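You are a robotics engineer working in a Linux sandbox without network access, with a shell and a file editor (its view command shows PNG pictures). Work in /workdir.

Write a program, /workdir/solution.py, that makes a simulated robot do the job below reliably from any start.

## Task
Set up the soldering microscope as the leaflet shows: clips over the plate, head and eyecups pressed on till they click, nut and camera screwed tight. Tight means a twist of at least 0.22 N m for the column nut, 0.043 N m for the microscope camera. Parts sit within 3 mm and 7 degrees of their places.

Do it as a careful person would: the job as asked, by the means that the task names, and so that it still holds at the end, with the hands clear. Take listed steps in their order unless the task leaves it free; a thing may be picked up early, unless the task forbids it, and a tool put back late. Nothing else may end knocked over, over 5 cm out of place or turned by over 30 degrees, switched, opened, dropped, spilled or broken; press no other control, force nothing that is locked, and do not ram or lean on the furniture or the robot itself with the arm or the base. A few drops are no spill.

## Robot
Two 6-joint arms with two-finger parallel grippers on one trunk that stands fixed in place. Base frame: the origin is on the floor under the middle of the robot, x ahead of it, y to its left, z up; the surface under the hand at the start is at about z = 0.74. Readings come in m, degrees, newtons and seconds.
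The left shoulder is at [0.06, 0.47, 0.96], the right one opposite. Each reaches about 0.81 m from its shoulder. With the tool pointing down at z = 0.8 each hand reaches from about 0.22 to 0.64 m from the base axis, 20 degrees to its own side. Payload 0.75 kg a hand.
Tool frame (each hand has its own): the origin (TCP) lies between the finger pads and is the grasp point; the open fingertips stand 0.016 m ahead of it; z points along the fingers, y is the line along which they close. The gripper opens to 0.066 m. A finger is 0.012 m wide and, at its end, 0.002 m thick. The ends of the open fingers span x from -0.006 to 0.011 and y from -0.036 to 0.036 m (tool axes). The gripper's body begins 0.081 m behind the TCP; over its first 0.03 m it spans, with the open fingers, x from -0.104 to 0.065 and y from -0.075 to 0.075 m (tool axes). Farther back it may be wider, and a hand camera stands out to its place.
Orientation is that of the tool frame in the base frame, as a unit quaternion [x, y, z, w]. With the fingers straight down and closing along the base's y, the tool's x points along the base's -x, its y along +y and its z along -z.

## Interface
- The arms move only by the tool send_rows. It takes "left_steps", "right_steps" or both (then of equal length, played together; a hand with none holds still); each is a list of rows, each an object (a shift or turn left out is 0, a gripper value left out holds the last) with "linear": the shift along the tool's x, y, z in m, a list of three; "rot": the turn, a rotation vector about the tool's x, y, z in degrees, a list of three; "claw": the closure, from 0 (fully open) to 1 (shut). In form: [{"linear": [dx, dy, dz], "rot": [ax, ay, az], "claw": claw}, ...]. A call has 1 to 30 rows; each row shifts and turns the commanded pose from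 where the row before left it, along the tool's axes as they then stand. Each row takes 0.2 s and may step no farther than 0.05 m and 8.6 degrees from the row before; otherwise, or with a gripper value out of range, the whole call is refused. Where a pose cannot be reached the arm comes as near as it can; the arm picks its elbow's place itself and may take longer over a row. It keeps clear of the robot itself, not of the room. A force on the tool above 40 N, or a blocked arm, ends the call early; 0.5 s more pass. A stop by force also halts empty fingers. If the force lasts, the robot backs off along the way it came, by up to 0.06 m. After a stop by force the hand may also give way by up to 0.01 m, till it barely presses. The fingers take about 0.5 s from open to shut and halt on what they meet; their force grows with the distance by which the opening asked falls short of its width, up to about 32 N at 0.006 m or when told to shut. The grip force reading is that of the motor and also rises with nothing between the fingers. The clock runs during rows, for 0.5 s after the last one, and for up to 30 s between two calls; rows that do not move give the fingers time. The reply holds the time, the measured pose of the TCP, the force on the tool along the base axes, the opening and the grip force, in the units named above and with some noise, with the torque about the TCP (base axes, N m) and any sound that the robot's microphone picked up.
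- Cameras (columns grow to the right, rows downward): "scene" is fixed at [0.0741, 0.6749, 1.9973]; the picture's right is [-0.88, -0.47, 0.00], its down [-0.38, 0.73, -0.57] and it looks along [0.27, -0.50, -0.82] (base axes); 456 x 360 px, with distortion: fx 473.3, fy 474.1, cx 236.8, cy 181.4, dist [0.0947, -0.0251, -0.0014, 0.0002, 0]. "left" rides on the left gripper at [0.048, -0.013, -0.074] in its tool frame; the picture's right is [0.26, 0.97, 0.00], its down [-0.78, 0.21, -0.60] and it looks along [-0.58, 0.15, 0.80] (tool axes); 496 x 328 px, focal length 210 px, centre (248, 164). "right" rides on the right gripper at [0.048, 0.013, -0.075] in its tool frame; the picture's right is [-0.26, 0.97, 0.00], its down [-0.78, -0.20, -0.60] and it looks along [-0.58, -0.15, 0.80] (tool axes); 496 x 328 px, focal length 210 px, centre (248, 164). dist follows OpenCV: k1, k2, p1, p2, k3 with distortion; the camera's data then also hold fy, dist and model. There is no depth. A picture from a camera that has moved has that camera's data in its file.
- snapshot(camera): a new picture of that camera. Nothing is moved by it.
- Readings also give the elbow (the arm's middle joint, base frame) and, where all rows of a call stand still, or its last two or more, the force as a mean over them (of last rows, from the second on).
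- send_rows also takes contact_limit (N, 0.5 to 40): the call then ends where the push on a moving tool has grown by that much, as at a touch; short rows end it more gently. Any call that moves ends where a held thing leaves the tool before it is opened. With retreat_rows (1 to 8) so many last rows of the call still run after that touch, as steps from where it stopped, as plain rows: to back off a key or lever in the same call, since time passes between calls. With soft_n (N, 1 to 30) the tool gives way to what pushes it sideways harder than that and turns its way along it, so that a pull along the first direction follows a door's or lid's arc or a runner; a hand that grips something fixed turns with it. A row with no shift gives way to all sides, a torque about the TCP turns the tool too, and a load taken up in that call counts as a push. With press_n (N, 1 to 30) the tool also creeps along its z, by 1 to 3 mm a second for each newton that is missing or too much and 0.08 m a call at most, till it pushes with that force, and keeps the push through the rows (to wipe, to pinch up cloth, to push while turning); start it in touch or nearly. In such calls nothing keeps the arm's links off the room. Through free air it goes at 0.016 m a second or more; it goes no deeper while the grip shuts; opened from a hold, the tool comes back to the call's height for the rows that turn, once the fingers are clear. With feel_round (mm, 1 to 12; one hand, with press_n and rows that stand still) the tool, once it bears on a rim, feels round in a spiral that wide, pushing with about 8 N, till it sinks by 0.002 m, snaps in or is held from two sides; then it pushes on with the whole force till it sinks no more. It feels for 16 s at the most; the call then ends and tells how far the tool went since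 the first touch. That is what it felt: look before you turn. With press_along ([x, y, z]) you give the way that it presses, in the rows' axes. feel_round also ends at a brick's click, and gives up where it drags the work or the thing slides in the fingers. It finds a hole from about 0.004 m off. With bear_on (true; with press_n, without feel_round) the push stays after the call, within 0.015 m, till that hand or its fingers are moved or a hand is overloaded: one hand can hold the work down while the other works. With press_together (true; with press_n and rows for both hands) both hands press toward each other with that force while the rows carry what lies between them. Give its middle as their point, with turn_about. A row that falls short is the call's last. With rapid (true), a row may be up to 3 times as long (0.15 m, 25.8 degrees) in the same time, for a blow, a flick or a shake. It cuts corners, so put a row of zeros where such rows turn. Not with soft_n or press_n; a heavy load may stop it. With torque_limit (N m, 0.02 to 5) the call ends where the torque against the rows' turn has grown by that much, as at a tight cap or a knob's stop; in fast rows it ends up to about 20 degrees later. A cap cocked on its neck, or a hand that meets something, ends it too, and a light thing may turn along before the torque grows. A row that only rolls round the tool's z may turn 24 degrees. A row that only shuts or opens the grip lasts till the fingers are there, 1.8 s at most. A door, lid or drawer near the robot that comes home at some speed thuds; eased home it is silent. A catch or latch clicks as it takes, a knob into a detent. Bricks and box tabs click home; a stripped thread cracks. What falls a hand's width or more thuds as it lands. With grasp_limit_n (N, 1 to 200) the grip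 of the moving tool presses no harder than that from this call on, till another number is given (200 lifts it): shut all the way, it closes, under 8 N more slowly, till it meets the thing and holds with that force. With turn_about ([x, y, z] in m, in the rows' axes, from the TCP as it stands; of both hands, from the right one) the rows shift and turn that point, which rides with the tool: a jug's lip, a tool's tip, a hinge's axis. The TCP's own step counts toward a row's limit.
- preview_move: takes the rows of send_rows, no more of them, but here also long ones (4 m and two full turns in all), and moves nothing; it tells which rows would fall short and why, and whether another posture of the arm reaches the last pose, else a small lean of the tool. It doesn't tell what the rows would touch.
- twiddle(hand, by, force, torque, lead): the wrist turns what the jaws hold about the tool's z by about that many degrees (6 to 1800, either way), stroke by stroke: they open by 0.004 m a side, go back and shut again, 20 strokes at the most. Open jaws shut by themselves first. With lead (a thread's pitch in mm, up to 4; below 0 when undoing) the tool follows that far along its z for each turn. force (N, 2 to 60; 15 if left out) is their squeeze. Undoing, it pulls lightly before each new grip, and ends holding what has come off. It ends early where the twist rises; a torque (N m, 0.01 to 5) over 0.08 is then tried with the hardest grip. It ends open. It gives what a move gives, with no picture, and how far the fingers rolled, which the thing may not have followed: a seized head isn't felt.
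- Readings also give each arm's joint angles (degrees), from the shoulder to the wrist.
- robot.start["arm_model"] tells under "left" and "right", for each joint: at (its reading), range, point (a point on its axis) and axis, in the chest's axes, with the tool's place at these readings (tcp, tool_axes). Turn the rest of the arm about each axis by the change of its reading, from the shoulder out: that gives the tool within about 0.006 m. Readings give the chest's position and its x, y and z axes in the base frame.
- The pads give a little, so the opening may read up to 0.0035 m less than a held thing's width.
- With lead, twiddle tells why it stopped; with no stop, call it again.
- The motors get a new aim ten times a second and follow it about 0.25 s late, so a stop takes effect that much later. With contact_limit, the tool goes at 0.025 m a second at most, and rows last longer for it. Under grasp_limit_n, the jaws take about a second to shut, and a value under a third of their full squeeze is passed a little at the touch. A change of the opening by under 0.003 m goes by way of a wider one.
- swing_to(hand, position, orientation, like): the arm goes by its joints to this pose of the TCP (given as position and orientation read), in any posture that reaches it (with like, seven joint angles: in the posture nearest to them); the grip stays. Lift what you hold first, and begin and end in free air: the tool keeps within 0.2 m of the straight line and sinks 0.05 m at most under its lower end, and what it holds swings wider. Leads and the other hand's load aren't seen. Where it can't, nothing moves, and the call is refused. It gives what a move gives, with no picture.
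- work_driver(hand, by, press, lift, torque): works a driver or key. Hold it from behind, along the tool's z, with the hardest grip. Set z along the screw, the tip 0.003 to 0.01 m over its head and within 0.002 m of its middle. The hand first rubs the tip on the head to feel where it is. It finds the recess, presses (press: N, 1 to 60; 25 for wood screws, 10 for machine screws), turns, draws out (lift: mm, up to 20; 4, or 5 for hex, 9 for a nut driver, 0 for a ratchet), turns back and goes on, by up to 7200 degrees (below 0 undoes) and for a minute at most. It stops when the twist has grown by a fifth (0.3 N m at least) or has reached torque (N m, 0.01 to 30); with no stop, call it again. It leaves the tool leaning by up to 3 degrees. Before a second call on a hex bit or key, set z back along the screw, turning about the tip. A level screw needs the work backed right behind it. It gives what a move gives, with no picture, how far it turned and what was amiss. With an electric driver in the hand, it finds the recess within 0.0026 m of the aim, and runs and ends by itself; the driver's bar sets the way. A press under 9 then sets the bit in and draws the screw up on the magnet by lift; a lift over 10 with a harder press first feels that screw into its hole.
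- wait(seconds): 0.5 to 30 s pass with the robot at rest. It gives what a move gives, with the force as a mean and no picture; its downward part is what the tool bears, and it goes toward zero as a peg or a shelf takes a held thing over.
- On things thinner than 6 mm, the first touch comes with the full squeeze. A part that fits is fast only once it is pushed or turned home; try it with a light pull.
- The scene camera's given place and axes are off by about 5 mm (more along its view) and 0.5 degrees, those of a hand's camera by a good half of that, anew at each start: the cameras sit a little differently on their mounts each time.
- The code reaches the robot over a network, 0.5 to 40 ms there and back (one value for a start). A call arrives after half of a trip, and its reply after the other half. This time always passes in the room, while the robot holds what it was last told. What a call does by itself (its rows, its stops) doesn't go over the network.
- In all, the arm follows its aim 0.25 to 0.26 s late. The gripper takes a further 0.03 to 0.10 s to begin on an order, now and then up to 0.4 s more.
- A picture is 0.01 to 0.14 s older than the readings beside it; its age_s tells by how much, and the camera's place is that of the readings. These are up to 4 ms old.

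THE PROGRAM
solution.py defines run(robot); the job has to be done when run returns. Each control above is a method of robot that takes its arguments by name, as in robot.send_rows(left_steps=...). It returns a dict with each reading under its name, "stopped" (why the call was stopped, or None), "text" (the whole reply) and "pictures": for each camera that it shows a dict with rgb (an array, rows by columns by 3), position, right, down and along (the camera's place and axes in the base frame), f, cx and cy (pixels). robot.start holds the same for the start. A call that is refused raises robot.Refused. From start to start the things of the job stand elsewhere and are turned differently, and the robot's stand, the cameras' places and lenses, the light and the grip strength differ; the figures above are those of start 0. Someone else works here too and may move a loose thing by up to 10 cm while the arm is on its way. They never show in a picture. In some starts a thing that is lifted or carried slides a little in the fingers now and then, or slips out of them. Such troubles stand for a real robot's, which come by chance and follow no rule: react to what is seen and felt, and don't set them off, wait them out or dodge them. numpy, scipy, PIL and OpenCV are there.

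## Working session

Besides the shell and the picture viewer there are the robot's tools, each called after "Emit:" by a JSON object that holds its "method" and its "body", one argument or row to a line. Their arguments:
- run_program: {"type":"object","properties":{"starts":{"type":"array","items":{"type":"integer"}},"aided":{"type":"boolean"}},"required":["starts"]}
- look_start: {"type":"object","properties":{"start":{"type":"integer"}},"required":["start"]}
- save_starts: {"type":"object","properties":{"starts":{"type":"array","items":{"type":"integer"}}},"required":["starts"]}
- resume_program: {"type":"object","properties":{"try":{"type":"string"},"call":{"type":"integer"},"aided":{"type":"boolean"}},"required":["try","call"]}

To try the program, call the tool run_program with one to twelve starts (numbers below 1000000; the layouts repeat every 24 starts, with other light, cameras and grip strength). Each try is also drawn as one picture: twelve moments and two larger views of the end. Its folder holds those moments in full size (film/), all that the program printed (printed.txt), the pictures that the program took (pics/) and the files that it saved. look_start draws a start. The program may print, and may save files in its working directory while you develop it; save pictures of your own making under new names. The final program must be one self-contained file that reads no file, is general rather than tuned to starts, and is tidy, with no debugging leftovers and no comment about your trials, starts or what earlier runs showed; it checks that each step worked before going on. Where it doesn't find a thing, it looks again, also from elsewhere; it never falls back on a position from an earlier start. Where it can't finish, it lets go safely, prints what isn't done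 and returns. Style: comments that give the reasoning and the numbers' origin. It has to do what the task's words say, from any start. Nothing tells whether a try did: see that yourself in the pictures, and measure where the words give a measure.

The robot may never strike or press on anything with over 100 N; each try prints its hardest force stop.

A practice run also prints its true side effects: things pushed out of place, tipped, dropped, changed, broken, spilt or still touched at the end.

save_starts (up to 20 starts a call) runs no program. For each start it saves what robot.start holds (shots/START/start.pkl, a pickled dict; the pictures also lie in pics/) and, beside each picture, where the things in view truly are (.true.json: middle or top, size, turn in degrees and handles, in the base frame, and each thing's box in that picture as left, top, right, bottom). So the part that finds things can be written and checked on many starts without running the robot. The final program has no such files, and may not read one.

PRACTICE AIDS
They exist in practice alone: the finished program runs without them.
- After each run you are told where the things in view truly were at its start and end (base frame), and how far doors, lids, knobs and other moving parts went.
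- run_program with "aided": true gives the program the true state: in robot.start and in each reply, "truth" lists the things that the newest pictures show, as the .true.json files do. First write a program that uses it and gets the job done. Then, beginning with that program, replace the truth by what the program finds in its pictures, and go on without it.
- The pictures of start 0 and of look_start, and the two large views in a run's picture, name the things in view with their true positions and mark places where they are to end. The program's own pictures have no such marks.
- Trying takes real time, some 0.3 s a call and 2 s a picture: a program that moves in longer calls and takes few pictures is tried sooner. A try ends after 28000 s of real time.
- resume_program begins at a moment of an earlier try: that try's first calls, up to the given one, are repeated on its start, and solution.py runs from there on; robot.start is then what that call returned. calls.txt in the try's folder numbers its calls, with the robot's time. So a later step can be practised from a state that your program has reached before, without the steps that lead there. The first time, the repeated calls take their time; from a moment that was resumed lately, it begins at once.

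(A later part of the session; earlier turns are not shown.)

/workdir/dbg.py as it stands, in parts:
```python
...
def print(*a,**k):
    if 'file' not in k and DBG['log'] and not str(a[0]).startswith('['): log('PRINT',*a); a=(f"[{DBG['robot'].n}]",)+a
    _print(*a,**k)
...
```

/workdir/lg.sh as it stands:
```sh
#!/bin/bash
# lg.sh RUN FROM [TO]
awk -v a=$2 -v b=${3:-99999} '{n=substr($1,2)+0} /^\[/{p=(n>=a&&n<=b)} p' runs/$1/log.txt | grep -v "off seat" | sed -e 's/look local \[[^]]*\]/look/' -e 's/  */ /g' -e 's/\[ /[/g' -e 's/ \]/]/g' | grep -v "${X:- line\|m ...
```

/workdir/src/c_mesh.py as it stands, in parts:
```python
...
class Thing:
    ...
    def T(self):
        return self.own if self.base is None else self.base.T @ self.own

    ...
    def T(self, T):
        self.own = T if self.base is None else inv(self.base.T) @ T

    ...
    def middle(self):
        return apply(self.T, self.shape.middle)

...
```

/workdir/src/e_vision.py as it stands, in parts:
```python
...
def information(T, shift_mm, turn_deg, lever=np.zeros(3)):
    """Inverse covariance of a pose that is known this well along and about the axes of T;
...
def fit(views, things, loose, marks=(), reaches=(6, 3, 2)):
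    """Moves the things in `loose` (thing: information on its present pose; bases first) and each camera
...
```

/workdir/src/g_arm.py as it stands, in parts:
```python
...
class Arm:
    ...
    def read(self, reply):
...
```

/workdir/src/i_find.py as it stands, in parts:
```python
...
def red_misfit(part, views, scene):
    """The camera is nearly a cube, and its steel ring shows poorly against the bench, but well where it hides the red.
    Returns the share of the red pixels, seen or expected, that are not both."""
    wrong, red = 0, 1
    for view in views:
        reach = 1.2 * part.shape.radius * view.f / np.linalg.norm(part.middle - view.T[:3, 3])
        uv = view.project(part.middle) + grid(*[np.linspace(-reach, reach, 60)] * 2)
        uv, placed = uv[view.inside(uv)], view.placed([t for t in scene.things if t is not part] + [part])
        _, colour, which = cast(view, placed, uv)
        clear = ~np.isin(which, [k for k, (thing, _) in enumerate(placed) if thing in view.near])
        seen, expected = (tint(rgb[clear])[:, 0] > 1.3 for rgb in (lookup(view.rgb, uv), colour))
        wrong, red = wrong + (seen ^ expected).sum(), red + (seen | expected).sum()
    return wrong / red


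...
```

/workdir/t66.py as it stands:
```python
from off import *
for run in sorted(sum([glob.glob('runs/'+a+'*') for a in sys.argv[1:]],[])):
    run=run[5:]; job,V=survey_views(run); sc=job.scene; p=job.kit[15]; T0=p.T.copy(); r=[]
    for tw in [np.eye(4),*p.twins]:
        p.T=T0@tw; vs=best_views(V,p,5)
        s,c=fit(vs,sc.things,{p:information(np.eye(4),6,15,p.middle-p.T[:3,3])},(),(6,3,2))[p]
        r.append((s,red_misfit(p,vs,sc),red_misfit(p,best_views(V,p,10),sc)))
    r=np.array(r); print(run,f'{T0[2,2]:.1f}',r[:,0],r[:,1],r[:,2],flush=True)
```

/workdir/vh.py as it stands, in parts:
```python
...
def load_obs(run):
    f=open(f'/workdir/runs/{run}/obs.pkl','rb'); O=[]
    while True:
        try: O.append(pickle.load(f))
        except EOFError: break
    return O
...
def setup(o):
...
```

```bash
cd /workdir; export OMP_NUM_THREADS=1 OPENBLAS_NUM_THREADS=1; sed -i 's/\[:, 0\] > 1.3 for rgb/[:, 0] > 1.2 for rgb/' src/i_find.py; python t66.py 059_start52 058_start28 054_start42 057_start44 057_start45 058_start44 059_start61; cat > t64.py <<'EOF'
import sys
A=sys.argv[1:]; sys.argv=sys.argv[:1]
src=open('vh.py').read(); __name__='x'; exec(src)
for run in sorted(sum([glob.glob('runs/'+a+'*') for a in A],[])):
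    run=run[5:]; last=-9
    for o in load_obs(run):
        gap=o['n']-last; last=o['n']
        if gap<3 or o['held'] is not None or o['loose']!=[15] or o['parts'][15][2]: continue
        p=K[15]; v,h=setup(o); v.info=None
        T0=p.T.copy(); r=[]
        for tw in [np.eye(4),*p.twins]:
            p.T=T0@tw
            s,c=fit([v],sc.things,{p:information(np.eye(4),2,3,p.middle-p.T[:3,3])},(),(7,4,2,2))[p]
            r.append((s,red_misfit(p,[v],sc)))
        r=np.array(r); m=r[:,0]-2*r[:,1]; print(run,o['n'],f'{p.middle[2]:.2f}',r[:,0],r[:,1],f'{m[1:].max()-m[0]:.2f}')
EOF
python t64.py 059 057
```

```text
054_start42 -0.0 [0.79 0.59 0.42 0.49 0.57 0.76] [0.21 0.28 0.49 0.39 0.35 0.27] [0.26 0.33 0.52 0.42 0.41 0.33]
057_start44 1.0 [0.64 0.46 0.51 0.45 0.64 0.49] [0.11 0.25 0.16 0.33 0.09 0.28] [0.12 0.3  0.17 0.31 0.14 0.26]
057_start45 1.0 [0.75 0.66 0.47 0.56 0.47 0.53] [0.06 0.06 0.32 0.18 0.12 0.28] [0.1  0.12 0.33 0.2  0.18 0.29]
058_start28 0.0 [0.85 0.62 0.26 0.49 0.51 0.81] [0.17 0.23 0.45 0.34 0.33 0.19] [0.21 0.26 0.47 0.34 0.32 0.26]
058_start44 1.0 [0.63 0.49 0.65 0.5  0.44 0.47] [0.12 0.28 0.1  0.17 0.26 0.28] [0.14 0.3  0.14 0.2  0.28 0.27]
059_start52 -0.0 [0.74 0.42 0.58 0.56 0.55 0.75] [0.29 0.59 0.32 0.33 0.43 0.24] [0.36 0.63 0.35 0.41 0.42 0.29]
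059_start61 1.0 [0.63 0.49 0.44 0.47 0.44 0.42] [0.16 0.2  0.32 0.24 0.26 0.37] [0.14 0.17 0.35 0.25 0.23 0.32]
057_start28 1151 0.76 [0.96 0.57 0.48 0.62 0.58 0.52] [0.1  0.22 0.16 0.13 0.26 0.37] -0.39
057_start28 1171 1.05 [0.85 0.54 0.46 0.74 0.6  0.48] [0.03 0.14 0.14 0.03 0.2  0.35] -0.10
057_start31 1075 0.78 [0.85 0.52 0.62 0.42 0.79 0.78] [0.02 0.19 0.18 0.35 0.05 0.26] -0.11
057_start31 1096 1.05 [0.92 0.46 0.54 0.45 0.77 0.82] [0.03 0.14 0.15 0.33 0.07 0.22] -0.24
057_start33 892 0.78 [0.87 0.47 0.44 0.46 0.79 0.67] [0.02 0.16 0.16 0.33 0.02 0.25] -0.08
057_start33 913 1.05 [0.9  0.53 0.47 0.45 0.8  0.68] [0.03 0.16 0.18 0.33 0.03 0.25] -0.09
057_start34 941 0.78 [0.77 0.36 0.43 0.56 0.58 0.43] [0.05 0.16 0.16 0.25 0.05 0.32] -0.20
057_start34 962 1.05 [0.78 0.43 0.38 0.55 0.69 0.47] [0.04 0.12 0.19 0.24 0.04 0.32] -0.09
057_start39 1079 0.78 [0.83 0.52 0.65 0.3  0.66 0.8 ] [0.05 0.21 0.22 0.39 0.13 0.07] -0.07
057_start39 1102 1.05 [0.89 0.53 0.53 0.26 0.72 0.77] [0.14 0.3  0.23 0.42 0.2  0.13] -0.10
057_start40 790 0.77 [0.76 0.41 0.34 0.57 0.68 0.45] [0.07 0.23 0.19 0.21 0.07 0.35] -0.08
057_start40 810 1.05 [0.81 0.4  0.39 0.54 0.72 0.47] [0.03 0.15 0.15 0.24 0.04 0.32] -0.09
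057_start41 1099 0.78 [0.87 0.49 0.5  0.5  0.75 0.55] [0.03 0.19 0.14 0.31 0.03 0.29] -0.12
057_start41 1120 1.05 [0.9  0.55 0.53 0.46 0.74 0.56] [0.03 0.14 0.16 0.31 0.04 0.29] -0.17
057_start45 890 0.77 [0.87 0.55 0.62 0.42 0.79 0.75] [0.03 0.14 0.15 0.34 0.03 0.22] -0.08
057_start45 912 1.05 [0.91 0.51 0.44 0.42 0.74 0.78] [0.02 0.13 0.15 0.34 0.03 0.22] -0.19
057_start70 988 0.78 [0.85 0.64 0.71 0.49 0.86 0.68] [0.03 0.13 0.13 0.34 0.03 0.27] 0.01
057_start70 1072 0.78 [0.87 0.44 0.59 0.43 0.77 0.73] [0.06 0.19 0.2  0.36 0.08 0.27] -0.15
057_start70 1100 0.78 [0.91 0.47 0.65 0.42 0.76 0.73] [0.06 0.19 0.21 0.36 0.09 0.29] -0.20
057_start70 1126 1.05 [0.93 0.57 0.59 0.42 0.7  0.77] [0.03 0.18 0.15 0.34 0.03 0.22] -0.23
059_start50 853 0.78 [0.78 0.38 0.43 0.47 0.62 0.51] [0.1  0.22 0.21 0.37 0.08 0.34] -0.12
059_start50 874 1.05 [0.89 0.5  0.53 0.48 0.72 0.56] [0.02 0.13 0.13 0.32 0.03 0.28] -0.19
059_start52 787 0.76 [0.79 0.45 0.45 0.3  0.69 0.9 ] [0.15 0.33 0.27 0.52 0.21 0.04] 0.32
059_start52 808 1.04 [0.82 0.59 0.51 0.29 0.7  0.9 ] [0.1  0.25 0.22 0.45 0.17 0.07] 0.14
059_start52 815 1.04 [0.83 0.51 0.54 0.34 0.62 0.65] [0.14 0.23 0.23 0.45 0.14 0.19] -0.22
059_start52 835 1.04 [0.83 0.54 0.52 0.32 0.62 0.69] [0.14 0.22 0.23 0.45 0.14 0.2 ] -0.22
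059_start55 780 0.78 [0.85 0.56 0.6  0.41 0.81 0.7 ] [0.04 0.19 0.18 0.34 0.06 0.27] -0.08
059_start55 801 1.05 [0.92 0.55 0.59 0.41 0.71 0.75] [0.02 0.18 0.14 0.33 0.03 0.22] -0.23
059_start56 859 0.78 [0.84 0.46 0.64 0.28 0.7  0.83] [0.2  0.32 0.35 0.5  0.3  0.21] -0.04
059_start56 880 1.05 [0.95 0.63 0.62 0.4  0.73 0.84] [0.03 0.18 0.17 0.34 0.05 0.12] -0.25
059_start58 910 0.78 [0.77 0.36 0.42 0.6  0.64 0.45] [0.05 0.17 0.17 0.21 0.15 0.33] -0.32
059_start58 930 1.05 [0.78 0.42 0.38 0.55 0.69 0.49] [0.04 0.12 0.18 0.23 0.04 0.32] -0.09
059_start59 918 0.78 [0.78 0.33 0.44 0.71 0.7  0.48] [0.03 0.17 0.15 0.03 0.19 0.33] -0.07
059_start59 939 1.05 [0.85 0.44 0.58 0.66 0.71 0.49] [0.03 0.15 0.15 0.04 0.2  0.34] -0.20
059_start60 1169 0.78 [0.96 0.65 0.55 0.54 0.71 0.59] [0.03 0.13 0.15 0.33 0.03 0.29] -0.27
059_start60 1190 1.05 [0.88 0.52 0.55 0.48 0.74 0.61] [0.03 0.12 0.12 0.32 0.02 0.28] -0.12
059_start61 1066 0.77 [0.91 0.43 0.5  0.48 0.8  0.69] [0.02 0.17 0.16 0.32 0.02 0.26] -0.11
059_start61 1084 0.78 [0.89 0.47 0.48 0.48 0.78 0.67] [0.02 0.15 0.16 0.33 0.02 0.26] -0.11
059_start61 1090 0.78 [0.89 0.56 0.58 0.57 0.7  0.56] [0.02 0.17 0.11 0.31 0.03 0.3 ] -0.22
059_start61 1112 1.05 [0.92 0.59 0.54 0.55 0.85 0.56] [0.02 0.15 0.13 0.3  0.03 0.3 ] -0.07
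059_start62 948 0.78 [0.79 0.52 0.41 0.46 0.7  0.49] [0.1  0.21 0.2  0.36 0.09 0.35] -0.09
059_start62 968 1.05 [0.85 0.48 0.42 0.42 0.68 0.5 ] [0.03 0.13 0.13 0.32 0.03 0.28] -0.17
059_start63 940 0.78 [0.85 0.54 0.57 0.73 0.6  0.53] [0.02 0.1  0.14 0.03 0.26 0.33] -0.13
059_start63 960 1.05 [0.81 0.56 0.58 0.7  0.61 0.52] [0.04 0.16 0.16 0.05 0.25 0.35] -0.12
059_start64 949 0.77 [0.82 0.37 0.44 0.59 0.59 0.48] [0.06 0.18 0.21 0.23 0.15 0.35] -0.41
059_start64 970 1.05 [0.86 0.58 0.54 0.56 0.83 0.49] [0.03 0.16 0.14 0.26 0.04 0.31] -0.03
059_start65 939 0.78 [0.83 0.44 0.48 0.52 0.74 0.53] [0.02 0.18 0.13 0.31 0.02 0.28] -0.09
059_start65 959 1.05 [0.89 0.51 0.54 0.43 0.75 0.57] [0.02 0.14 0.13 0.31 0.02 0.28] -0.15
```

```bash
cd /workdir; sed -i 's/\[:, 0\] > 1.2 for rgb/[:, 0] > 1.3 for rgb/' src/i_find.py; for r in runs/059* runs/057*; do awk '/PLAN/{p=$3" "$4; f=($0~/final True/)} / lower\(\)/&&f{print p, $6}' $r/log.txt; done | sed 's/ left\| right//' | awk '{v=$NF; $NF=""; a[$0]=a[$0]" "v} END{for(k in a) print k":"a[k]}'; X=mass W=230 ./lg.sh 059_start61 175 262
```

```text
long spacer : 0.3 0.2 0.6 0.4 0.2 0.3 0.5 1.0 0.4 -0.3 -0.2 0.4 0.3 0.7 -0.2 0.2 0.2 -0.3 -0.1 0.3 -0.2
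zoom body : 0.2 0.6 0.1 0.6 -0.2 1.5 0.5 0.4 0.4 0.0 0.4 -0.5 0.7 0.3 0.4 0.2 1.1 -0.0 0.7 -0.0 0.1 3.4 0.0 0.2 -0.3 0.2 0.4 -0.2
column nut : 9.0 7.8 7.9 7.4 7.1 8.1 7.6 7.9 8.3 7.9 7.9 7.9 8.1 8.3 7.3 7.6 9.4 7.8 9.4 8.1 7.3
ring light : 3.3 0.3 0.2 0.1 -0.1 0.3 -0.1 0.0 0.3 -0.0 0.4 0.3 0.5 0.3 0.0 -0.1 0.1 0.6 0.2 0.3 -0.1
eyecup : -0.2
camera adapter : -0.4 0.3 2.3 -1.6 0.2 1.1 0.4 -0.5 -1.5 -0.8 0.3 -0.4 -0.0 0.7 -0.6 -0.3 -0.5 0.1 0.1 -0.7 1.0
red collar : 2.0 1.7 0.3 0.4 0.6 1.3 1.8 0.5 1.4 0.9 0.7 1.9 1.0 0.6 1.3 0.7 1.2 0.1 1.2 1.1 1.5
stage plate : 0.1 -0.2 0.6 -0.0 -0.1 0.3 0.4 -0.3 0.3 0.5 -0.2 0.4 0.1 0.3 0.8 -0.1 0.9 0.4 -0.0 0.1 0.2 0.0 0.5 0.6
eyepiece : -0.6 0.1 -0.3 0.1 -0.4 0.3 2.4 -0.7 0.1 -0.9 -0.5 -1.3 -0.0 -1.0 1.3 0.3 -0.8 -0.3 -0.3 0.2 -1.9 0.9 0.3 0.2 -0.2 0.1 0.8 0.2 -1.0 -0.7 -1.3 0.0 -0.0 0.8 -1.8 -0.1 1.4 -0.4 -0.4 -0.8 -0.2 -0.7
focus arm : 0.6 0.1 0.1 0.2 1.0 0.2 0.3 0.1 0.8 0.9 0.5 0.5 0.1 0.3 0.2 0.6 0.6 0.1 0.6 0.0 0.5
stage clip : 1.1 -1.3 1.6 0.2 -0.7 1.2 1.3 0.4 0.6 1.6 1.7 -0.7 0.5 -2.2 -2.2 0.6 0.9 -0.5 0.2 1.6 1.2 -0.9 1.7 0.2 1.1 1.5 -0.3 1.0 0.2 0.9 -0.9 -2.6 0.5 1.8 1.9 1.0 0.6 -0.0 2.5 4.6 0.7 1.1 1.3 1.5 1.2 0.0 1.2 1.3 0.8 1.5 1.2 0.4 1.0 1.1 1.7 1.4 1.0 1.1 1.3
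microscope camera : 1.9 -1.5 -0.4 2.1 2.6 2.1 2.5 2.0 1.7 1.5 1.5 2.1 2.0 3.2 2.5 1.5 2.0 2.6 2.2 2.7 1.8 4.1 1.7
[178] look stand [0.1 0.5 -0.] 0.89 | held 0.74/72 d[0.4 0. -0.8 0.1 0.1 -0.1] truth-me [-0.6 -1. 0.7] tilt 1/1
[179] line 12 miss [0.5 0.7 -1. 0. -0. -0.2] F [-3.6 2.2 3.2]
[180] look stand [0.1 0.4 -0.] 0.89 | held 0.73/72 d[-0.1 0. -0. 0.1 -0.2 -0.1] truth-me [0.6 -1.3 -0.7] tilt 0/0
[181] line 5 miss [0.5 -0.2 0.3 -0.2 -0.2 -0.] F [-1. 0.9 0.9]
[182] line 9 miss [0.8 0.3 4.9 -0.1 0.1 -0.] F [-8.6 5.8 14.4]
[182] touch() h 18.2 -> 8.8 off [0.7 0.2 -0.1 0.1 -0.] F [-8.6 5.8 14.4]
[183] stir(3.0, 0.002) h 8.8 -> 4.0 off [-0.4 2.5 0.8 -1.1 -1.3] F [3.6 -2.3 -5.8]
[183] enter() h 18.2 -> 4.0 off [-0.4 2.5 0.8 -1.1 -1.3] F [3.6 -2.3 -5.8]
[184] line 7 miss [1.1 1.5 4.4 -0.1 0.4 0.2] F [-6.7 5.7 14.4]
[185] look stand [0.2 0.2 -0.1] 0.75 | held 0.87/50 d[-0. -0.2 -0.2 0.3 0.1 -0.5] truth-me [-0.6 -1. 0.1] tilt 2/0
[185] lower() h 4.0 -> 1.4 off [1.3 2. 0.2 0.4 0.3] F [-6.7 5.7 14.4]
[186] grip 29.0 -> 28.7 0.1 [-0.1 0.2 -0.2 0. 0.1 -0.1]
[187] line 12 miss [-0.1 0.4 -1.2 0.2 -0.3 -0.2] F [-0.1 -1.7 -7.2]
[188] line 28 miss [0.9 1.7 -0.2 0.2 -0.3 -0.] F [0.5 0.2 -5.9]
[189] look stand [0.2 0.2 -0.1] 0.82 | stage clip 0.65/128 d[-0.8 -1.3 -0.4 -4. -2.8 -5.6] truth-me [-1. -2.3 -0.1] tilt 6/5
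[189] PLAN stage clip left cost 0.1 lean 0 rank 0 final True 1s
[192] grip 66.0 -> 65.7 0.0 [-0.4 0.9 0.1 0.2 -0. 0.]
[193] look stand [0.1 0.3 -0.1] 0.88 | stage clip 0.44/139 d[2.6 3. -0.9 1.3 -2.5 0.5] truth-me [-2.9 -4.8 1.2] tilt 6/5
[194] look stand [0.1 0.3 -0.] 0.87 | stage clip 0.61/116 d[6.9 11.6 -3.4 33.6 -17.3 2.6] truth-me [-3.3 -4.7 5.4] tilt 6/36
[194] PRINT Trying again: the stage clip lies otherwise than it seemed to.
[194] PLAN stage clip left cost 2.2 lean -10 rank 0 final True 2s
[197] look stand [0.2 0.2 0.1] 0.84 | stage clip 0.46/118 d[-0.6 2.8 0.9 0.8 1. 2.3] truth-me [-3. -6.5 4.1] tilt 6/36
[198] look stand [0.3 0.1 0.1] 0.80 | stage clip 0.38/71 d[1.5 6.7 4.1 6.9 -10.8 11.1] truth-me [-3.1 -6. 5.5] tilt 6/47
[199] line 25 miss [-0. -1. 0.6 -0.3 0.1 0.1] F [0. 1.3 3.]
[200] look stand [-0. 0. 0.2] 0.80 | stage clip 0.43/255 d[-1.1 1. -0.4 1.3 1.5 0.8] truth-me [-2.2 -6.9 4.] tilt 6/36
[201] look stand [-0.1 -0.1 0.2] 0.80 | stage clip 0.50/226 d[0.1 5.2 3.6 12.5 -4.6 4.7] truth-me [-2.2 -7.4 2.5] tilt 6/49
[202] grip 37.0 -> 36.6 0.0 [-0.2 -0.4 -0.7 -0.1 0.1 0.2]
[203] line 13 miss [0.3 -1.3 -0.7 -0.4 0.2 -0.] F [-3.3 6.9 1.9]
[204] line 8 miss [0. -0.2 -0.5 0. -0.1 -0.3] F [-3.6 3.5 5.]
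[205] grip 0.0 -> 12.3 33.0 [-1.2 -2.3 1.8 0.1 -0.1 -0.5]
[206] line 30 miss [0.1 -0.2 -0.2 -0.2 -0.2 0.1] F [1.9 -1.9 -5.4]
[207] look stand [0.2 -0.1 0.1] 0.92 | held 0.43/90 d[-1.6 0.2 -2.3 -2.9 9.1 7.2] truth-me [1.5 -0.4 -1.6] tilt 1/40
[211] look stand [0.3 0.2 0.] 0.88 | held 0.37/81 d[0.3 -0.1 0.4 -0.1 0.7 1.4] truth-me [2.1 0.5 -0.9] tilt 39/1
[212] line 12 miss [0.6 -0.6 -0.4 -0.1 0. -0.1] F [-1. 1.1 2.6]
[213] look stand [0.3 0.3 -0.] 0.89 | held 0.41/81 d[-0. 0.1 -0. -0.2 -0.2 0.5] truth-me [2.3 0.9 -0.7] tilt 38/0
[214] line 5 miss [0.3 -0.8 -0.7 -0.1 -0. 0.1] F [1.8 -0.4 2.4]
[215] line 8 miss [1.4 -0. 1.8 -0.2 -0.2 -0.4] F [-0.5 -0.3 8.8]
[215] touch() h 18.2 -> 5.7 off [1.5 -0.2 -0.2 -0.2 -0.4] F [-0.5 -0.3 8.8]
[215] enter() h 18.2 -> 5.7 off [1.5 -0.2 -0.2 -0.2 -0.4] F [-0.5 -0.3 8.8]
[216] line 9 miss [1.8 -0.5 8.1 -0.3 -0.4 -0.3] F [-3.8 5.2 26.8]
[217] look stand [0.4 0.4 0.] 0.90 | held 0.42/77 d[0.5 -0.7 0.8 -0.4 0.2 -0.2] truth-me [0.4 -0.9 1.] tilt 32/1
[218] stir(3, 0.001, 3) h 4.4 -> 4.8 off [1. -0.2 -0.1 0.1 -0.3] F [-3.5 4.6 5.4]
[219] line 8 miss [1.5 -0.4 7.8 -0.4 -0.2 -0.2] F [-3.1 3.6 24.5]
[220] look stand [0.4 0.4 -0.] 0.90 | held 0.46/77 d[0.3 -0.2 0.1 -0. 0.3 -0.4] truth-me [0.2 -0.4 1.1] tilt 30/1
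[221] stir(4, 0.002, 4) h 4.5 -> 4.5 off [0.3 0.3 0.2 0.2 -0.2] F [-7. 6.9 6.7]
[222] line 8 miss [1. -0.2 7.4 0.2 0. -0.1] F [-5.9 7.1 24.3]
[223] look stand [0.5 0.4 0.] 0.87 | held 0.43/83 d[0. -0.1 -0.1 0.1 0.2 -0.3] truth-me [-0.2 -1.1 1.] tilt 29/0
[224] stir(5, 0.003, 5) h 4.6 -> 4.7 off [-0. 0.7 -0. 0.1 0.1] F [-5.5 6.8 9.]
[225] line 8 miss [1. -0.1 7.5 -0.2 -0.1 -0.] F [-7.1 5.8 25.6]
[226] look stand [0.6 0.4 0.] 0.85 | held 0.47/86 d[0.1 -0. -0.1 0.2 0.1 -0.2] truth-me [0.6 -1.2 0.9] tilt 28/0
[227] stir(6, 0.004, 6) h 4.7 -> 5.1 off [-0.4 2. 0.1 0.1 0.] F [-6.1 6. 10.3]
[228] line 8 miss [1.1 0.5 7.8 -0.2 -0.2 -0.1] F [-7.1 7.8 23.]
[228] PRINT Trying again: the stage clip sticks.
[230] look stand [0.7 0.3 0.] 0.89 | held 0.47/91 d[0.3 -0. -0.6 -0.1 -0.4 -0.2] truth-me [-0.3 -0.2 0.2] tilt 28/0
[231] line 24 miss [-0.2 -0.6 -0.5 0. 0.1 -0.4] F [0.2 -0.4 -6.3]
[234] look stand [0.7 0.3 0.] 0.92 | held 0.61/67 d[-3.8 0.4 -3.8 3. 27. 3.1] truth-me [-1.5 -0.8 -2.5] tilt 27/27
[235] REPLY send_rows None {'the left wrist leant on something, up to 25 N': ''}
[235] line 20 miss [0.9 2.8 5.5 -0.2 -0.2 -0.2] F [-12.7 9.8 5.7]
[236] look stand [0.4 0.5 -0.] 0.07 | held 0.81/74 d[-0.1 0.2 0.2 0. -0.8 0.] truth-me [-2.2 0.6 -0.6] tilt 1/1
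[237] REPLY send_rows None {'the left wrist leant on something, up to 31 N': '', 'hardest press of base, trunk or arm so far': '31 N'}
[237] line 10 miss [3.1 -0.7 8.5 -0.5 -0.3 0.2] F [-5.9 5.6 12.3]
[238] REPLY send_rows None {'the left wrist leant on something, up to 37 N': '', 'hardest press of base, trunk or arm so far': '37 N'}
[238] line 18 miss [7.3 -3.5 14.2 -1.8 -1.8 0.3] F [-9.5 9.7 19.2]
[238] touch() h 23.1 -> 17.9 off [8.3 -4.6 -1.8 -1.8 0.3] F [-9.5 9.7 19.2]
[239] REPLY send_rows None {'the left wrist leant on something, up to 40 N': '', 'hardest press of base, trunk or arm so far': '39 N'}
[239] stir(3.0, 0.002) h 17.9 -> 17.5 off [5.6 0.8 -0.1 -1.3 0.1] F [-9.7 8.5 9.1]
[240] REPLY send_rows None {'the left wrist leant on something, up to 29 N': '', 'hardest press of base, trunk or arm so far': '39 N'}
[240] line 5 miss [3.3 0.6 -0.2 -0.2 -0.7 -0.] F [-6. 5.9 6.6]
[241] look stand [0.1 1.1 -0.1] 0.16 | held 0.69/74 d[-0.1 0. 0.3 0. -0.2 -0.] truth-me [-1.5 1.4 -0.5] tilt 2/0
[242] REPLY send_rows None {'the left wrist leant on something, up to 28 N': '', 'hardest press of base, trunk or arm so far': '39 N'}
[242] line 6 miss [4.2 -2.4 4.6 -0.5 -0.8 -0.2] F [0.3 1.7 11.8]
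[243] REPLY send_rows None {'the left wrist leant on something, up to 43 N': '', 'hardest press of base, trunk or arm so far': '43 N'}
[243] line 14 miss [6.1 -4.8 11.4 -1.4 -1.8 0.1] F [-3.1 4.3 19.]
[243] touch() h 18.2 -> 15.2 off [7.2 -5.7 -1.4 -1.8 0.1] F [-3.1 4.3 19.]
[244] REPLY send_rows None {'the left wrist leant on something, up to 43 N': '', 'hardest press of base, trunk or arm so far': '43 N'}
[244] stir(3.5, 0.0025) h 15.2 -> 16.0 off [6.9 -2.6 -0.5 -1.8 -0.1] F [-7.2 6. 11.9]
[245] REPLY send_rows None {'the left wrist leant on something, up to 23 N': '', 'hardest press of base, trunk or arm so far': '43 N'}
[245] line 7 miss [3. -3. -0.9 -0.8 -0.7 0.3] F [-1. 0.4 5.2]
[246] look stand [-0. 1.9 -0.1] 0.18 | held 0.66/75 d[-0.1 0.1 0.1 0.1 -0.1 -0.] truth-me [-1.3 1.3 -0.8] tilt 2/1
[247] REPLY send_rows None {'the left wrist leant on something, up to 26 N': '', 'hardest press of base, trunk or arm so far': '43 N'}
[247] line 7 miss [3.7 -4.5 4.1 -1. -0.8 0.] F [-0.8 -0.1 13.4]
[248] REPLY send_rows None {'the left wrist leant on something, up to 45 N': '', 'hardest press of base, trunk or arm so far': '45 N'}
[248] line 14 miss [5.7 -6. 11.5 -1.6 -1.6 -0.1] F [-1.8 2.3 20.6]
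[248] touch() h 17.3 -> 15.3 off [6.6 -6.9 -1.6 -1.6 -0.1] F [-1.8 2.3 20.6]
[249] REPLY send_rows None {'the left wrist leant on something, up to 45 N': '', 'hardest press of base, trunk or arm so far': '45 N'}
[249] stir(4.0, 0.003) h 15.3 -> 16.6 off [3.2 -0.8 -0.2 -1. -0.4] F [-6.7 5.5 14.9]
[250] REPLY send_rows None {'the left wrist leant on something, up to 30 N': '', 'hardest press of base, trunk or arm so far': '45 N'}
[250] line 3 miss [1.5 -1.5 -1. -0.3 -0.5 0.3] F [1.6 -1.3 8.2]
[251] look stand [-0.2 2.4 -0.1] 0.21 | held 0.75/74 d[-0.1 -0. 0.2 0. -0. 0.2] truth-me [-0.3 0.8 -0.5] tilt 2/1
[252] REPLY send_rows None {'the left wrist leant on something, up to 28 N': '', 'hardest press of base, trunk or arm so far': '45 N'}
[252] line 5 miss [1.4 -1.6 3.9 -0.5 -0.6 0.2] F [-5.2 5.9 15.7]
[253] REPLY send_rows stopped in row 7 (left hand): the arm was blocked (hand on something outside); the commanded pose is now the measured one {'the left wrist leant on something, up to 47 N': '', 'hardest press of base, trunk or
[253] PRINT Trying again: the left arm was stopped: stopped in row 7 (left hand): the arm was blocked (hand on something outside); the commanded pose is now the measured one.
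[254] REPLY wait None {'hardest press of base, trunk or arm so far': '47 N'}
[255] look stand [-0. 3.1 -0.1] 0.22 | held 0.80/81 d[0.1 0.2 -0.1 1.5 -0.2 1.8] truth-me [0.5 0.9 -0.7] tilt 3/1
[256] REPLY send_rows None {'hardest press of base, trunk or arm so far': '47 N'}
[256] line 13 miss [3. -2.9 4.2 -0.6 -0.8 0.1] F [0.9 -1.4 -5.]
[257] REPLY swing_to None {'hardest press of base, trunk or arm so far': '47 N'}
[258] REPLY send_rows None {'hardest press of base, trunk or arm so far': '47 N'}
[259] REPLY send_rows None {'hardest press of base, trunk or arm so far': '47 N'}
[260] look stand [-0.1 3.1 -0.2] 0.23 | held 0.71/60 d[1.3 -0.1 1.7 -0.6 -0.8 0.] truth-me [-0.6 -1.6 -1.7] tilt 56/54
[261] REPLY send_rows None {'hardest press of base, trunk or arm so far': '47 N'}
[261] line 14 miss [0. 0.1 0.4 0.3 0.1 0.] F [1. -0.5 3.2]
[262] look stand [-0.1 3.2 -0.4] 0.22 | held 0.63/63 d[0. -0.1 0.1 -0.2 -0.1 0.1] truth-me [-0.3 -0.8 -1.] tilt 57/55
```

```bash
cd /workdir; grep -c "leant" runs/05[3-9]*/log.txt | grep -v ":0"; grep -h REPLY runs/05[3-9]*/log.txt | sed 's/^\[[0-9]*\] //; s/[0-9]\+/N/g' | cut -c1-200 | sort | uniq -c | sort -rn; cat t58.py; sed -n '230,240p' runs/059_start61/calls.txt | cut -c1-200; ./lg.sh 059_start61 262 470 | grep -v "REPLY.*None {'hardest" | cut -c1-170
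```

```text
runs/053_start14/log.txt:1
runs/059_start61/log.txt:15
    687 REPLY send_rows None {'hardest press of base, trunk or arm so far': 'N N'}
     91 REPLY send_rows None {'heard': 'snap'}
     72 REPLY swing_to None {'hardest press of base, trunk or arm so far': 'N N'}
     13 REPLY send_rows None {'the left wrist leant on something, up to N N': '', 'hardest press of base, trunk or arm so far': 'N N'}
      5 REPLY send_rows stopped in row N (left hand): the force on the tool passed its limit at N N (the readings are from after the stop); the commanded pose is now the measured one {}
      4 REPLY send_rows stopped in row N (left hand): the held thing left the tool; the commanded pose is now the measured one {}
      3 REPLY wait None {'hardest press of base, trunk or arm so far': 'N N'}
      3 REPLY send_rows None {'heard': 'snap', 'hardest press of base, trunk or arm so far': 'N N'}
      2 REPLY send_rows stopped in row N (right hand): the held thing left the tool; the commanded pose is now the measured one {}
      2 REPLY send_rows None {'the left wrist leant on something, up to N N': ''}
      2 REPLY send_rows None {'heard': 'thud'}
      1 REPLY send_rows stopped in row N (left hand): the arm was blocked (hand on something outside); the commanded pose is now the measured one {'the left wrist leant on something, up to N N': '', 'hardest 
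      1 REPLY send_rows None {'right hand out of reach, approached as far as the arm can': 'row N (row N: the arm is stretched; short by N.N m and N.N degrees)'}
      1 REPLY send_rows None {'left hand out of reach, approached as far as the arm can': "row N (row N: the arm would meet the robot's body; short by N.N m and N.N degrees)"}
import sys
src=open('vh.py').read(); __name__='x'; exec(src)
np.set_printoptions(precision=1,suppress=True,linewidth=200)
for a in sys.argv[1:]:
    run,n=a.split(':'); run=run if '_' in run else '057_start'+run
    job=load_ck(sorted(glob.glob(f'runs/{run}/ck_*.pkl'))[0]); sc=job.scene; K=job.kit
    o=[o for o in load_obs(run) if o['n']<=int(n)][-1]; v,held=setup(o)
    tool=v.T@inv(o['mount'])@at(z=5)
    print(a,o['n'],'tool',tool[:3,3]/MM,'x',tool[:3,0]*10,'z',tool[:3,2]*10,'part',[K[k].middle/MM for k in o['loose']])
    B=hand_balls(0.028); P=apply(tool,B[:,:3]); R=[]
    for t in sc.things:
        d=t.shape.distance(apply(inv(t.T),P))-B[:,3]; k=d.argmin()
        # nearest point of thing in tool axes
        S=apply(inv(tool)@t.T,t.shape.surface(3000)[0]); j=np.linalg.norm(S-B[k,:3],axis=1).argmin()
        R.append((d[k]/MM,t.name,B[k]/MM,S[j]/MM))
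    for r in sorted(R,key=lambda r:r[0])[:6]: print('   %.1f'%r[0],*r[1:])
    for arm in sc.arms:
        q=arm.angles(tool)
        if not np.isnan(q).any(): print('  ',arm.side,q/DEG,'gap',arm.gaps(q[None],.028,skip=[K[k] for k in o['loose']]+[sc.table,sc.board])/MM)
230 396.4 s snapshot
231 398.2 s send_rows
232 398.9 s swing_to
233 400.0 s send_rows
234 400.0 s snapshot
235 404.8 s send_rows
236 404.8 s snapshot
237 406.4 s send_rows
238 408.7 s send_rows
239 412.2 s send_rows
240 413.2 s send_rows
[262] look stand [-0.1 3.2 -0.4] 0.22 | held 0.63/63 d[0. -0.1 0.1 -0.2 -0.1 0.1] truth-me [-0.3 -0.8 -1.] tilt 57/55
[264] look stand [-0.1 3.3 -0.4] 0.25 | held 0.69/59 d[0. -0. 0. -0.4 0.4 0.1] truth-me [0.4 -0.6 -1.1] tilt 59/56
[264] lower() h 11.9 -> -0.5 off [0.7 -0.5 -0.8 0. -0.6] F [-3.7 0.9 7.5]
[265] grip 29.0 -> 28.4 0.0 [0.9 -0.8 0.5 -0.4 -0.3 -0.1]
[268] look stand [-0.1 3.5 -0.5] 0.29 | stage clip 0.32/121 d[0.3 -0.3 0.3 -0.2 -2.7 -2.9] truth-me [-0.6 1. -2.7] tilt 90/56
[269] look stand [-0.1 3.9 -0.4] 0.27 | stage clip 0.55/121 d[-1.8 1.4 -4.3 -0.5 10.1 1.5] truth-me [1.4 0.4 -1.4] tilt 90/58
[270] grip 66.0 -> 65.4 0.0 [-0.4 0.3 -0.1 0.1 0.1 -0.]
[292] PLAN stage clip left cost 8.0 lean 60 rank 0 final False 7s
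[295] look stand [-0.1 3.9 -0.4] 0.00 | stage clip 0.68/139 d[-2.9 0.3 -0. 0.1 0. -1.3] truth-me [1.6 0.5 -0.2] tilt 90/90
[297] look stand [-0.1 3.9 -0.4] 0.00 | stage clip 0.62/305 d[-0.1 0.1 0.1 -0.3 0.1 -0.1] truth-me [1.7 0.4 -0.2] tilt 90/90
[298] grip 25.0 -> 25.2 0.0 [-0.8 0.3 -0.7 0.2 0.3 0.1]
[304] grip 0.0 -> 12.0 33.0 [-0.7 0.5 -0.4 0.3 0.2 -0.4]
[306] look stand [-0.1 3.8 -0.5] 0.32 | held 0.75/55 d[-0.8 -0.3 1. -2. -0.4 -3.5] truth-me [0.3 -0.6 -0.6] tilt 90/90
[310] look stand [-0.1 3.9 -0.5] 0.31 | held 0.62/65 d[0.6 0.1 -1. 0.1 -0.1 -0.2] truth-me [0. -1.6 -0.3] tilt 1/0
[312] look stand [0. 4. -0.6] 0.26 | held 0.58/63 d[-0. 0. -0.1 0. 0.1 -0.1] truth-me [-0.9 -0.9 -0.8] tilt 0/0
[314] touch() h 16.4 -> 9.7 off [0.2 -1.7 -0.4 0.3 0.3] F [-6.7 5.5 14.6]
[315] stir(3.0, 0.002) h 9.7 -> 9.5 off [0.4 3.3 0.4 -0.6 -0.6] F [-1.7 0.3 10.9]
[317] look stand [0.4 4. -0.8] 0.46 | held 0.63/68 d[-0.6 -0.3 -0.1 0.1 -3.9 3.5] truth-me [1.2 -1.5 -2.] tilt 6/4
[319] touch() h 19.2 -> 10.3 off [1.5 -1.5 -0.2 0. 0.4] F [-6.7 4.4 14.9]
[320] stir(3.5, 0.0025) h 10.3 -> 9.9 off [1.1 4. 0.9 -0.9 -0.7] F [1.7 -2.6 0.8]
[322] look stand [0.8 4.2 -1.] 0.24 | held 0.74/69 d[-1.1 0.1 -0.4 -0.1 0.2 0.1] truth-me [-0.8 -1.3 -1.1] tilt 5/1
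[324] touch() h 18.4 -> 9.0 off [0.1 -0.7 -0.3 0.3 0.4] F [-7.4 5.4 15.2]
[325] stir(4.0, 0.003) h 9.0 -> 6.4 off [2.7 8.4 1.3 -1.1 -0.7] F [6. -2.3 -0.7]
[325] enter() h 16.4 -> 6.4 off [2.7 8.4 1.3 -1.1 -0.7] F [6. -2.3 -0.7]
[327] look stand [0.6 4.1 -1.4] 0.51 | held 0.51/67 d[-1.9 -1.1 -1.8 -1.1 16. -3.1] truth-me [-10.4 -13.6 -2.1] tilt 45/16
[327] PRINT Trying again: the stage clip sticks.
[329] look stand [0.5 3.8 -1.9] 0.55 | held 0.62/73 d[-0.3 1.1 1.6 -0.8 18.5 -4.9] truth-me [-12.7 -16.2 -3.5] tilt 46/35
[333] look stand [0.6 4.1 -2.1] 0.48 | held 0.30/120 d[0. 0.1 -0.1 0.4 -2.3 -0.4] truth-me [4.3 -8.4 -16.3] tilt 26/88
[335] look stand [1.1 4.2 -2.1] 0.47 | held 0.32/122 d[0.2 0.2 0.1 0. 0. 0.] truth-me [2.8 -7.7 -15.9] tilt 29/89
[338] look stand [1.3 4.4 -2.2] 0.44 | held 0.66/133 d[0.4 0.4 2.2 0.4 -27. -3.6] truth-me [2.5 -0.5 -1.1] tilt 55/65
[338] lower() h 18.5 -> -3.0 off [7.1 -18.2 -18.6 -17.6 15.1] F [-1.3 -2.3 28.7]
[339] grip 29.0 -> 28.0 0.0 [-1. -1. -0.7 0.1 0. -0.3]
[342] look stand [1.7 4.5 -2.3] 0.49 | stage clip 0.56/132 d[2.7 -0.6 0.8 0.4 0.1 0.3] truth-me [1.8 -0.9 -3.] tilt 90/66
[343] look stand [2.9 4.3 -2.4] 0.50 | stage clip 0.38/123 d[-2.2 -3.6 3.5 0.8 0.2 -7.5] truth-me [5.6 5. -5.6] tilt 90/66
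[344] grip 66.0 -> 65.5 0.0 [0.1 -0. 0.2 0. -0. 0.]
[365] PLAN stage clip left cost 5.0 lean 90 rank 1 final False 6s
[368] look stand [2.9 4.5 -2.4] 0.22 | stage clip 0.84/131 d[-1.5 -1.9 -0. -0. 0. 0.2] truth-me [0.6 0.7 -0.2] tilt 90/90
[370] look stand [2.8 4.8 -3.6] 0.46 | stage clip 0.82/282 d[0.3 0.1 0. -0. 0.1 0.7] truth-me [0.5 0.3 -0.2] tilt 90/90
[371] grip 37.0 -> 37.7 0.0 [0.1 -0.1 0.1 -0. -0. -0.1]
[375] grip 0.0 -> 3.6 33.2 [-0.4 0.5 -0.3 0. 0.1 -0.]
[377] look stand [2.7 5. -3.8] 0.46 | held 0.60/19 d[-0.6 0. -0.4 0. -1.3 -0.5] truth-me [0.3 0.6 0.3] tilt 89/89
[380] look stand [2.8 5. -3.8] 0.77 | held 0.54/19 d[-0.3 0.1 -0.1 -0. 0.3 -0.3] truth-me [0.4 0.1 -0.2] tilt 91/90
[382] look stand [2.8 5. -3.8] 0.65 | held 0.52/19 d[-0. 0.1 0. -0. 0. -0.] truth-me [0.5 0.3 0.2] tilt 91/90
[384] look stand [2.8 5.1 -3.8] 0.64 | held 0.55/16 d[-0.1 0.1 -0.3 -0. -1.1 -0.1] truth-me [-0.4 -0.6 0.9] tilt 86/89
[384] lower() h 11.6 -> -1.5 off [0.5 -0.4 -1.1 0. -0.2] F [-1.3 1.2 10.6]
[385] grip 29.0 -> 28.5 0.1 [0.4 0.4 0.1 0.1 -0.1 -0.]
[388] look stand [4.1 4.9 -4.] 0.67 | stage clip 0.84/107 d[-2.1 0.6 0. 0.1 0. -0.7] truth-me [2.9 -1. -0.2] tilt 90/90
[388] PLAN stage clip left cost 5.1 lean 60 rank 0 final False 3s
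[391] grip 66.0 -> 65.7 0.1 [0.2 -0.4 0.5 0.1 -0.1 -0.]
[392] look stand [5.1 5. -4.1] 0.49 | stage clip 0.72/127 d[-0.6 -0.9 0. -0.1 0. 0.6] truth-me [3.3 -0.2 -0.3] tilt 90/90
[394] look stand [6.4 5.1 -4.7] 0.74 | stage clip 0.71/277 d[1.3 0.4 -0. -0.1 0. -0.2] truth-me [2.1 -0.5 -0.3] tilt 90/90
[395] grip 25.0 -> 25.6 0.1 [0.1 -0. -0.1 -0.1 -0.1 0.1]
[399] grip 0.0 -> 11.5 33.4 [-0.2 -0.1 0.1 0. 0.2 0.]
[401] look stand [6.4 5.1 -4.7] 0.78 | held 0.67/65 d[-0.3 0.2 -0.3 -0.6 0.2 1.] truth-me [0.2 0.2 1.] tilt 88/90
[404] look stand [7.5 5.1 -4.8] 0.92 | held 0.77/76 d[2.6 0. 3.1 -0.1 2.6 -2.] truth-me [2.3 1.1 -0.] tilt 3/3
[406] look stand [7.9 5.2 -4.9] 0.89 | held 0.73/76 d[-0. -0. -0.1 0. 0.1 0.] truth-me [1.7 0.6 0.9] tilt 6/0
[408] touch() h 16.8 -> 8.5 off [1.2 -1.8 -0.5 0.1 0.5] F [-8. 4. 14.9]
[409] stir(3.0, 0.002) h 8.5 -> 7.5 off [0.8 3.9 0.9 -0.8 -0.5] F [-5.6 1.8 11.]
[411] look stand [8.2 5.1 -4.9] 0.90 | held 0.66/73 d[-0.3 -0.1 0.1 0.2 -1.2 -0.3] truth-me [1.2 -0.6 2.5] tilt 15/1
[413] touch() h 18.1 -> 7.5 off [0.9 -0.4 -0.2 -0.2 -0.] F [-5.9 4. 11.7]
[414] stir(3.5, 0.0025) h 7.5 -> 1.9 off [-4. 3.7 1.5 -0.1 -0.9] F [0.4 -1. 4.6]
[414] enter() h 16.8 -> 1.9 off [-4. 3.7 1.5 -0.1 -0.9] F [0.4 -1. 4.6]
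[416] look stand [8.5 5.1 -4.9] 0.79 | held 0.60/59 d[-2.5 -0.5 -0.9 4. -32. 0.6] truth-me [2. -0.5 2.3] tilt 49/32
[416] PRINT Trying again: the stage clip sticks.
[418] look stand [8.6 5. -4.8] 0.83 | held 0.82/118 d[-0.2 0.4 0.8 -3. -12.9 -2.7] truth-me [0.7 0.8 0.4] tilt 50/45
[422] look stand [8.8 5. -4.9] 0.76 | held 0.79/110 d[0. 0.1 -0.2 -0.1 -2.7 -1.3] truth-me [-0.7 -0.1 0.4] tilt 57/59
[424] look stand [9.1 5. -4.9] 0.85 | held 0.75/114 d[-0. 0.1 -0. -0. -0.4 -0.2] truth-me [0.5 -0.4 1.4] tilt 60/61
[426] look stand [9.1 5.1 -4.9] 0.84 | held 0.77/114 d[0.1 0. -0.2 -0. -0.3 -0.1] truth-me [-0.7 0.4 1.3] tilt 61/62
[426] lower() h 10.6 -> -3.0 off [1.1 0.6 -0.2 0.2 0.1] F [-2.5 3.2 4.1]
[427] grip 29.0 -> 28.6 0.1 [0.4 -0. 0.5 0.1 -0.2 0.]
[430] look stand [8.9 5.1 -4.9] 0.90 | stage clip 0.43/116 d[-2.1 0.2 -3.2 -3.4 -1.3 -1.4] truth-me [1.1 -1.3 1.4] tilt 90/62
[431] look stand [8.9 5. -5.] 0.89 | stage clip 0.37/115 d[0.5 0.3 1.1 2.3 0.1 -5.1] truth-me [-0.3 -1.7 -0.9] tilt 90/62
[432] grip 66.0 -> 65.6 0.0 [0.3 0.8 0.6 0.2 -0.2 0.2]
[454] PLAN stage clip left cost 5.5 lean -120 rank 1 final False 5s
[457] look stand [8.9 5. -5.] 0.00 | stage clip 0.71/144 d[-0.4 2.4 1.7 -2.2 -1.3 2.1] truth-me [1.1 -2.2 -1.] tilt 90/90
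[459] look stand [8.9 5. -5.] 0.00 | stage clip 0.71/308 d[0.2 1.1 1.9 -6.4 -3.2 2.4] truth-me [1.1 -2.1 -0.5] tilt 90/91
[460] grip 25.0 -> 25.6 0.0 [0.1 -0.1 -0.2 0. -0.1 -0.]
[463] grip 0.0 -> 3.6 33.0 [0.1 -0.1 -0. -0.1 -0. 0.1]
[465] look stand [8.9 5. -5.] 0.00 | held 0.80/83 d[0.3 -0.1 1.2 0.3 -0.1 -0.5] truth-me [0.6 -0.4 1.3] tilt 88/91
[468] look stand [9.2 5. -5.] 0.80 | held 0.68/80 d[-0.1 0. 0.5 -0.1 0.8 0.1] truth-me [1.1 -0.9 0.3] tilt 87/89
[470] look stand [9.3 5. -5.] 0.78 | held 0.67/80 d[-0.1 0. -0. -0. 0.1 0.1] truth-me [0.8 -0.7 0.9] tilt 88/90
```

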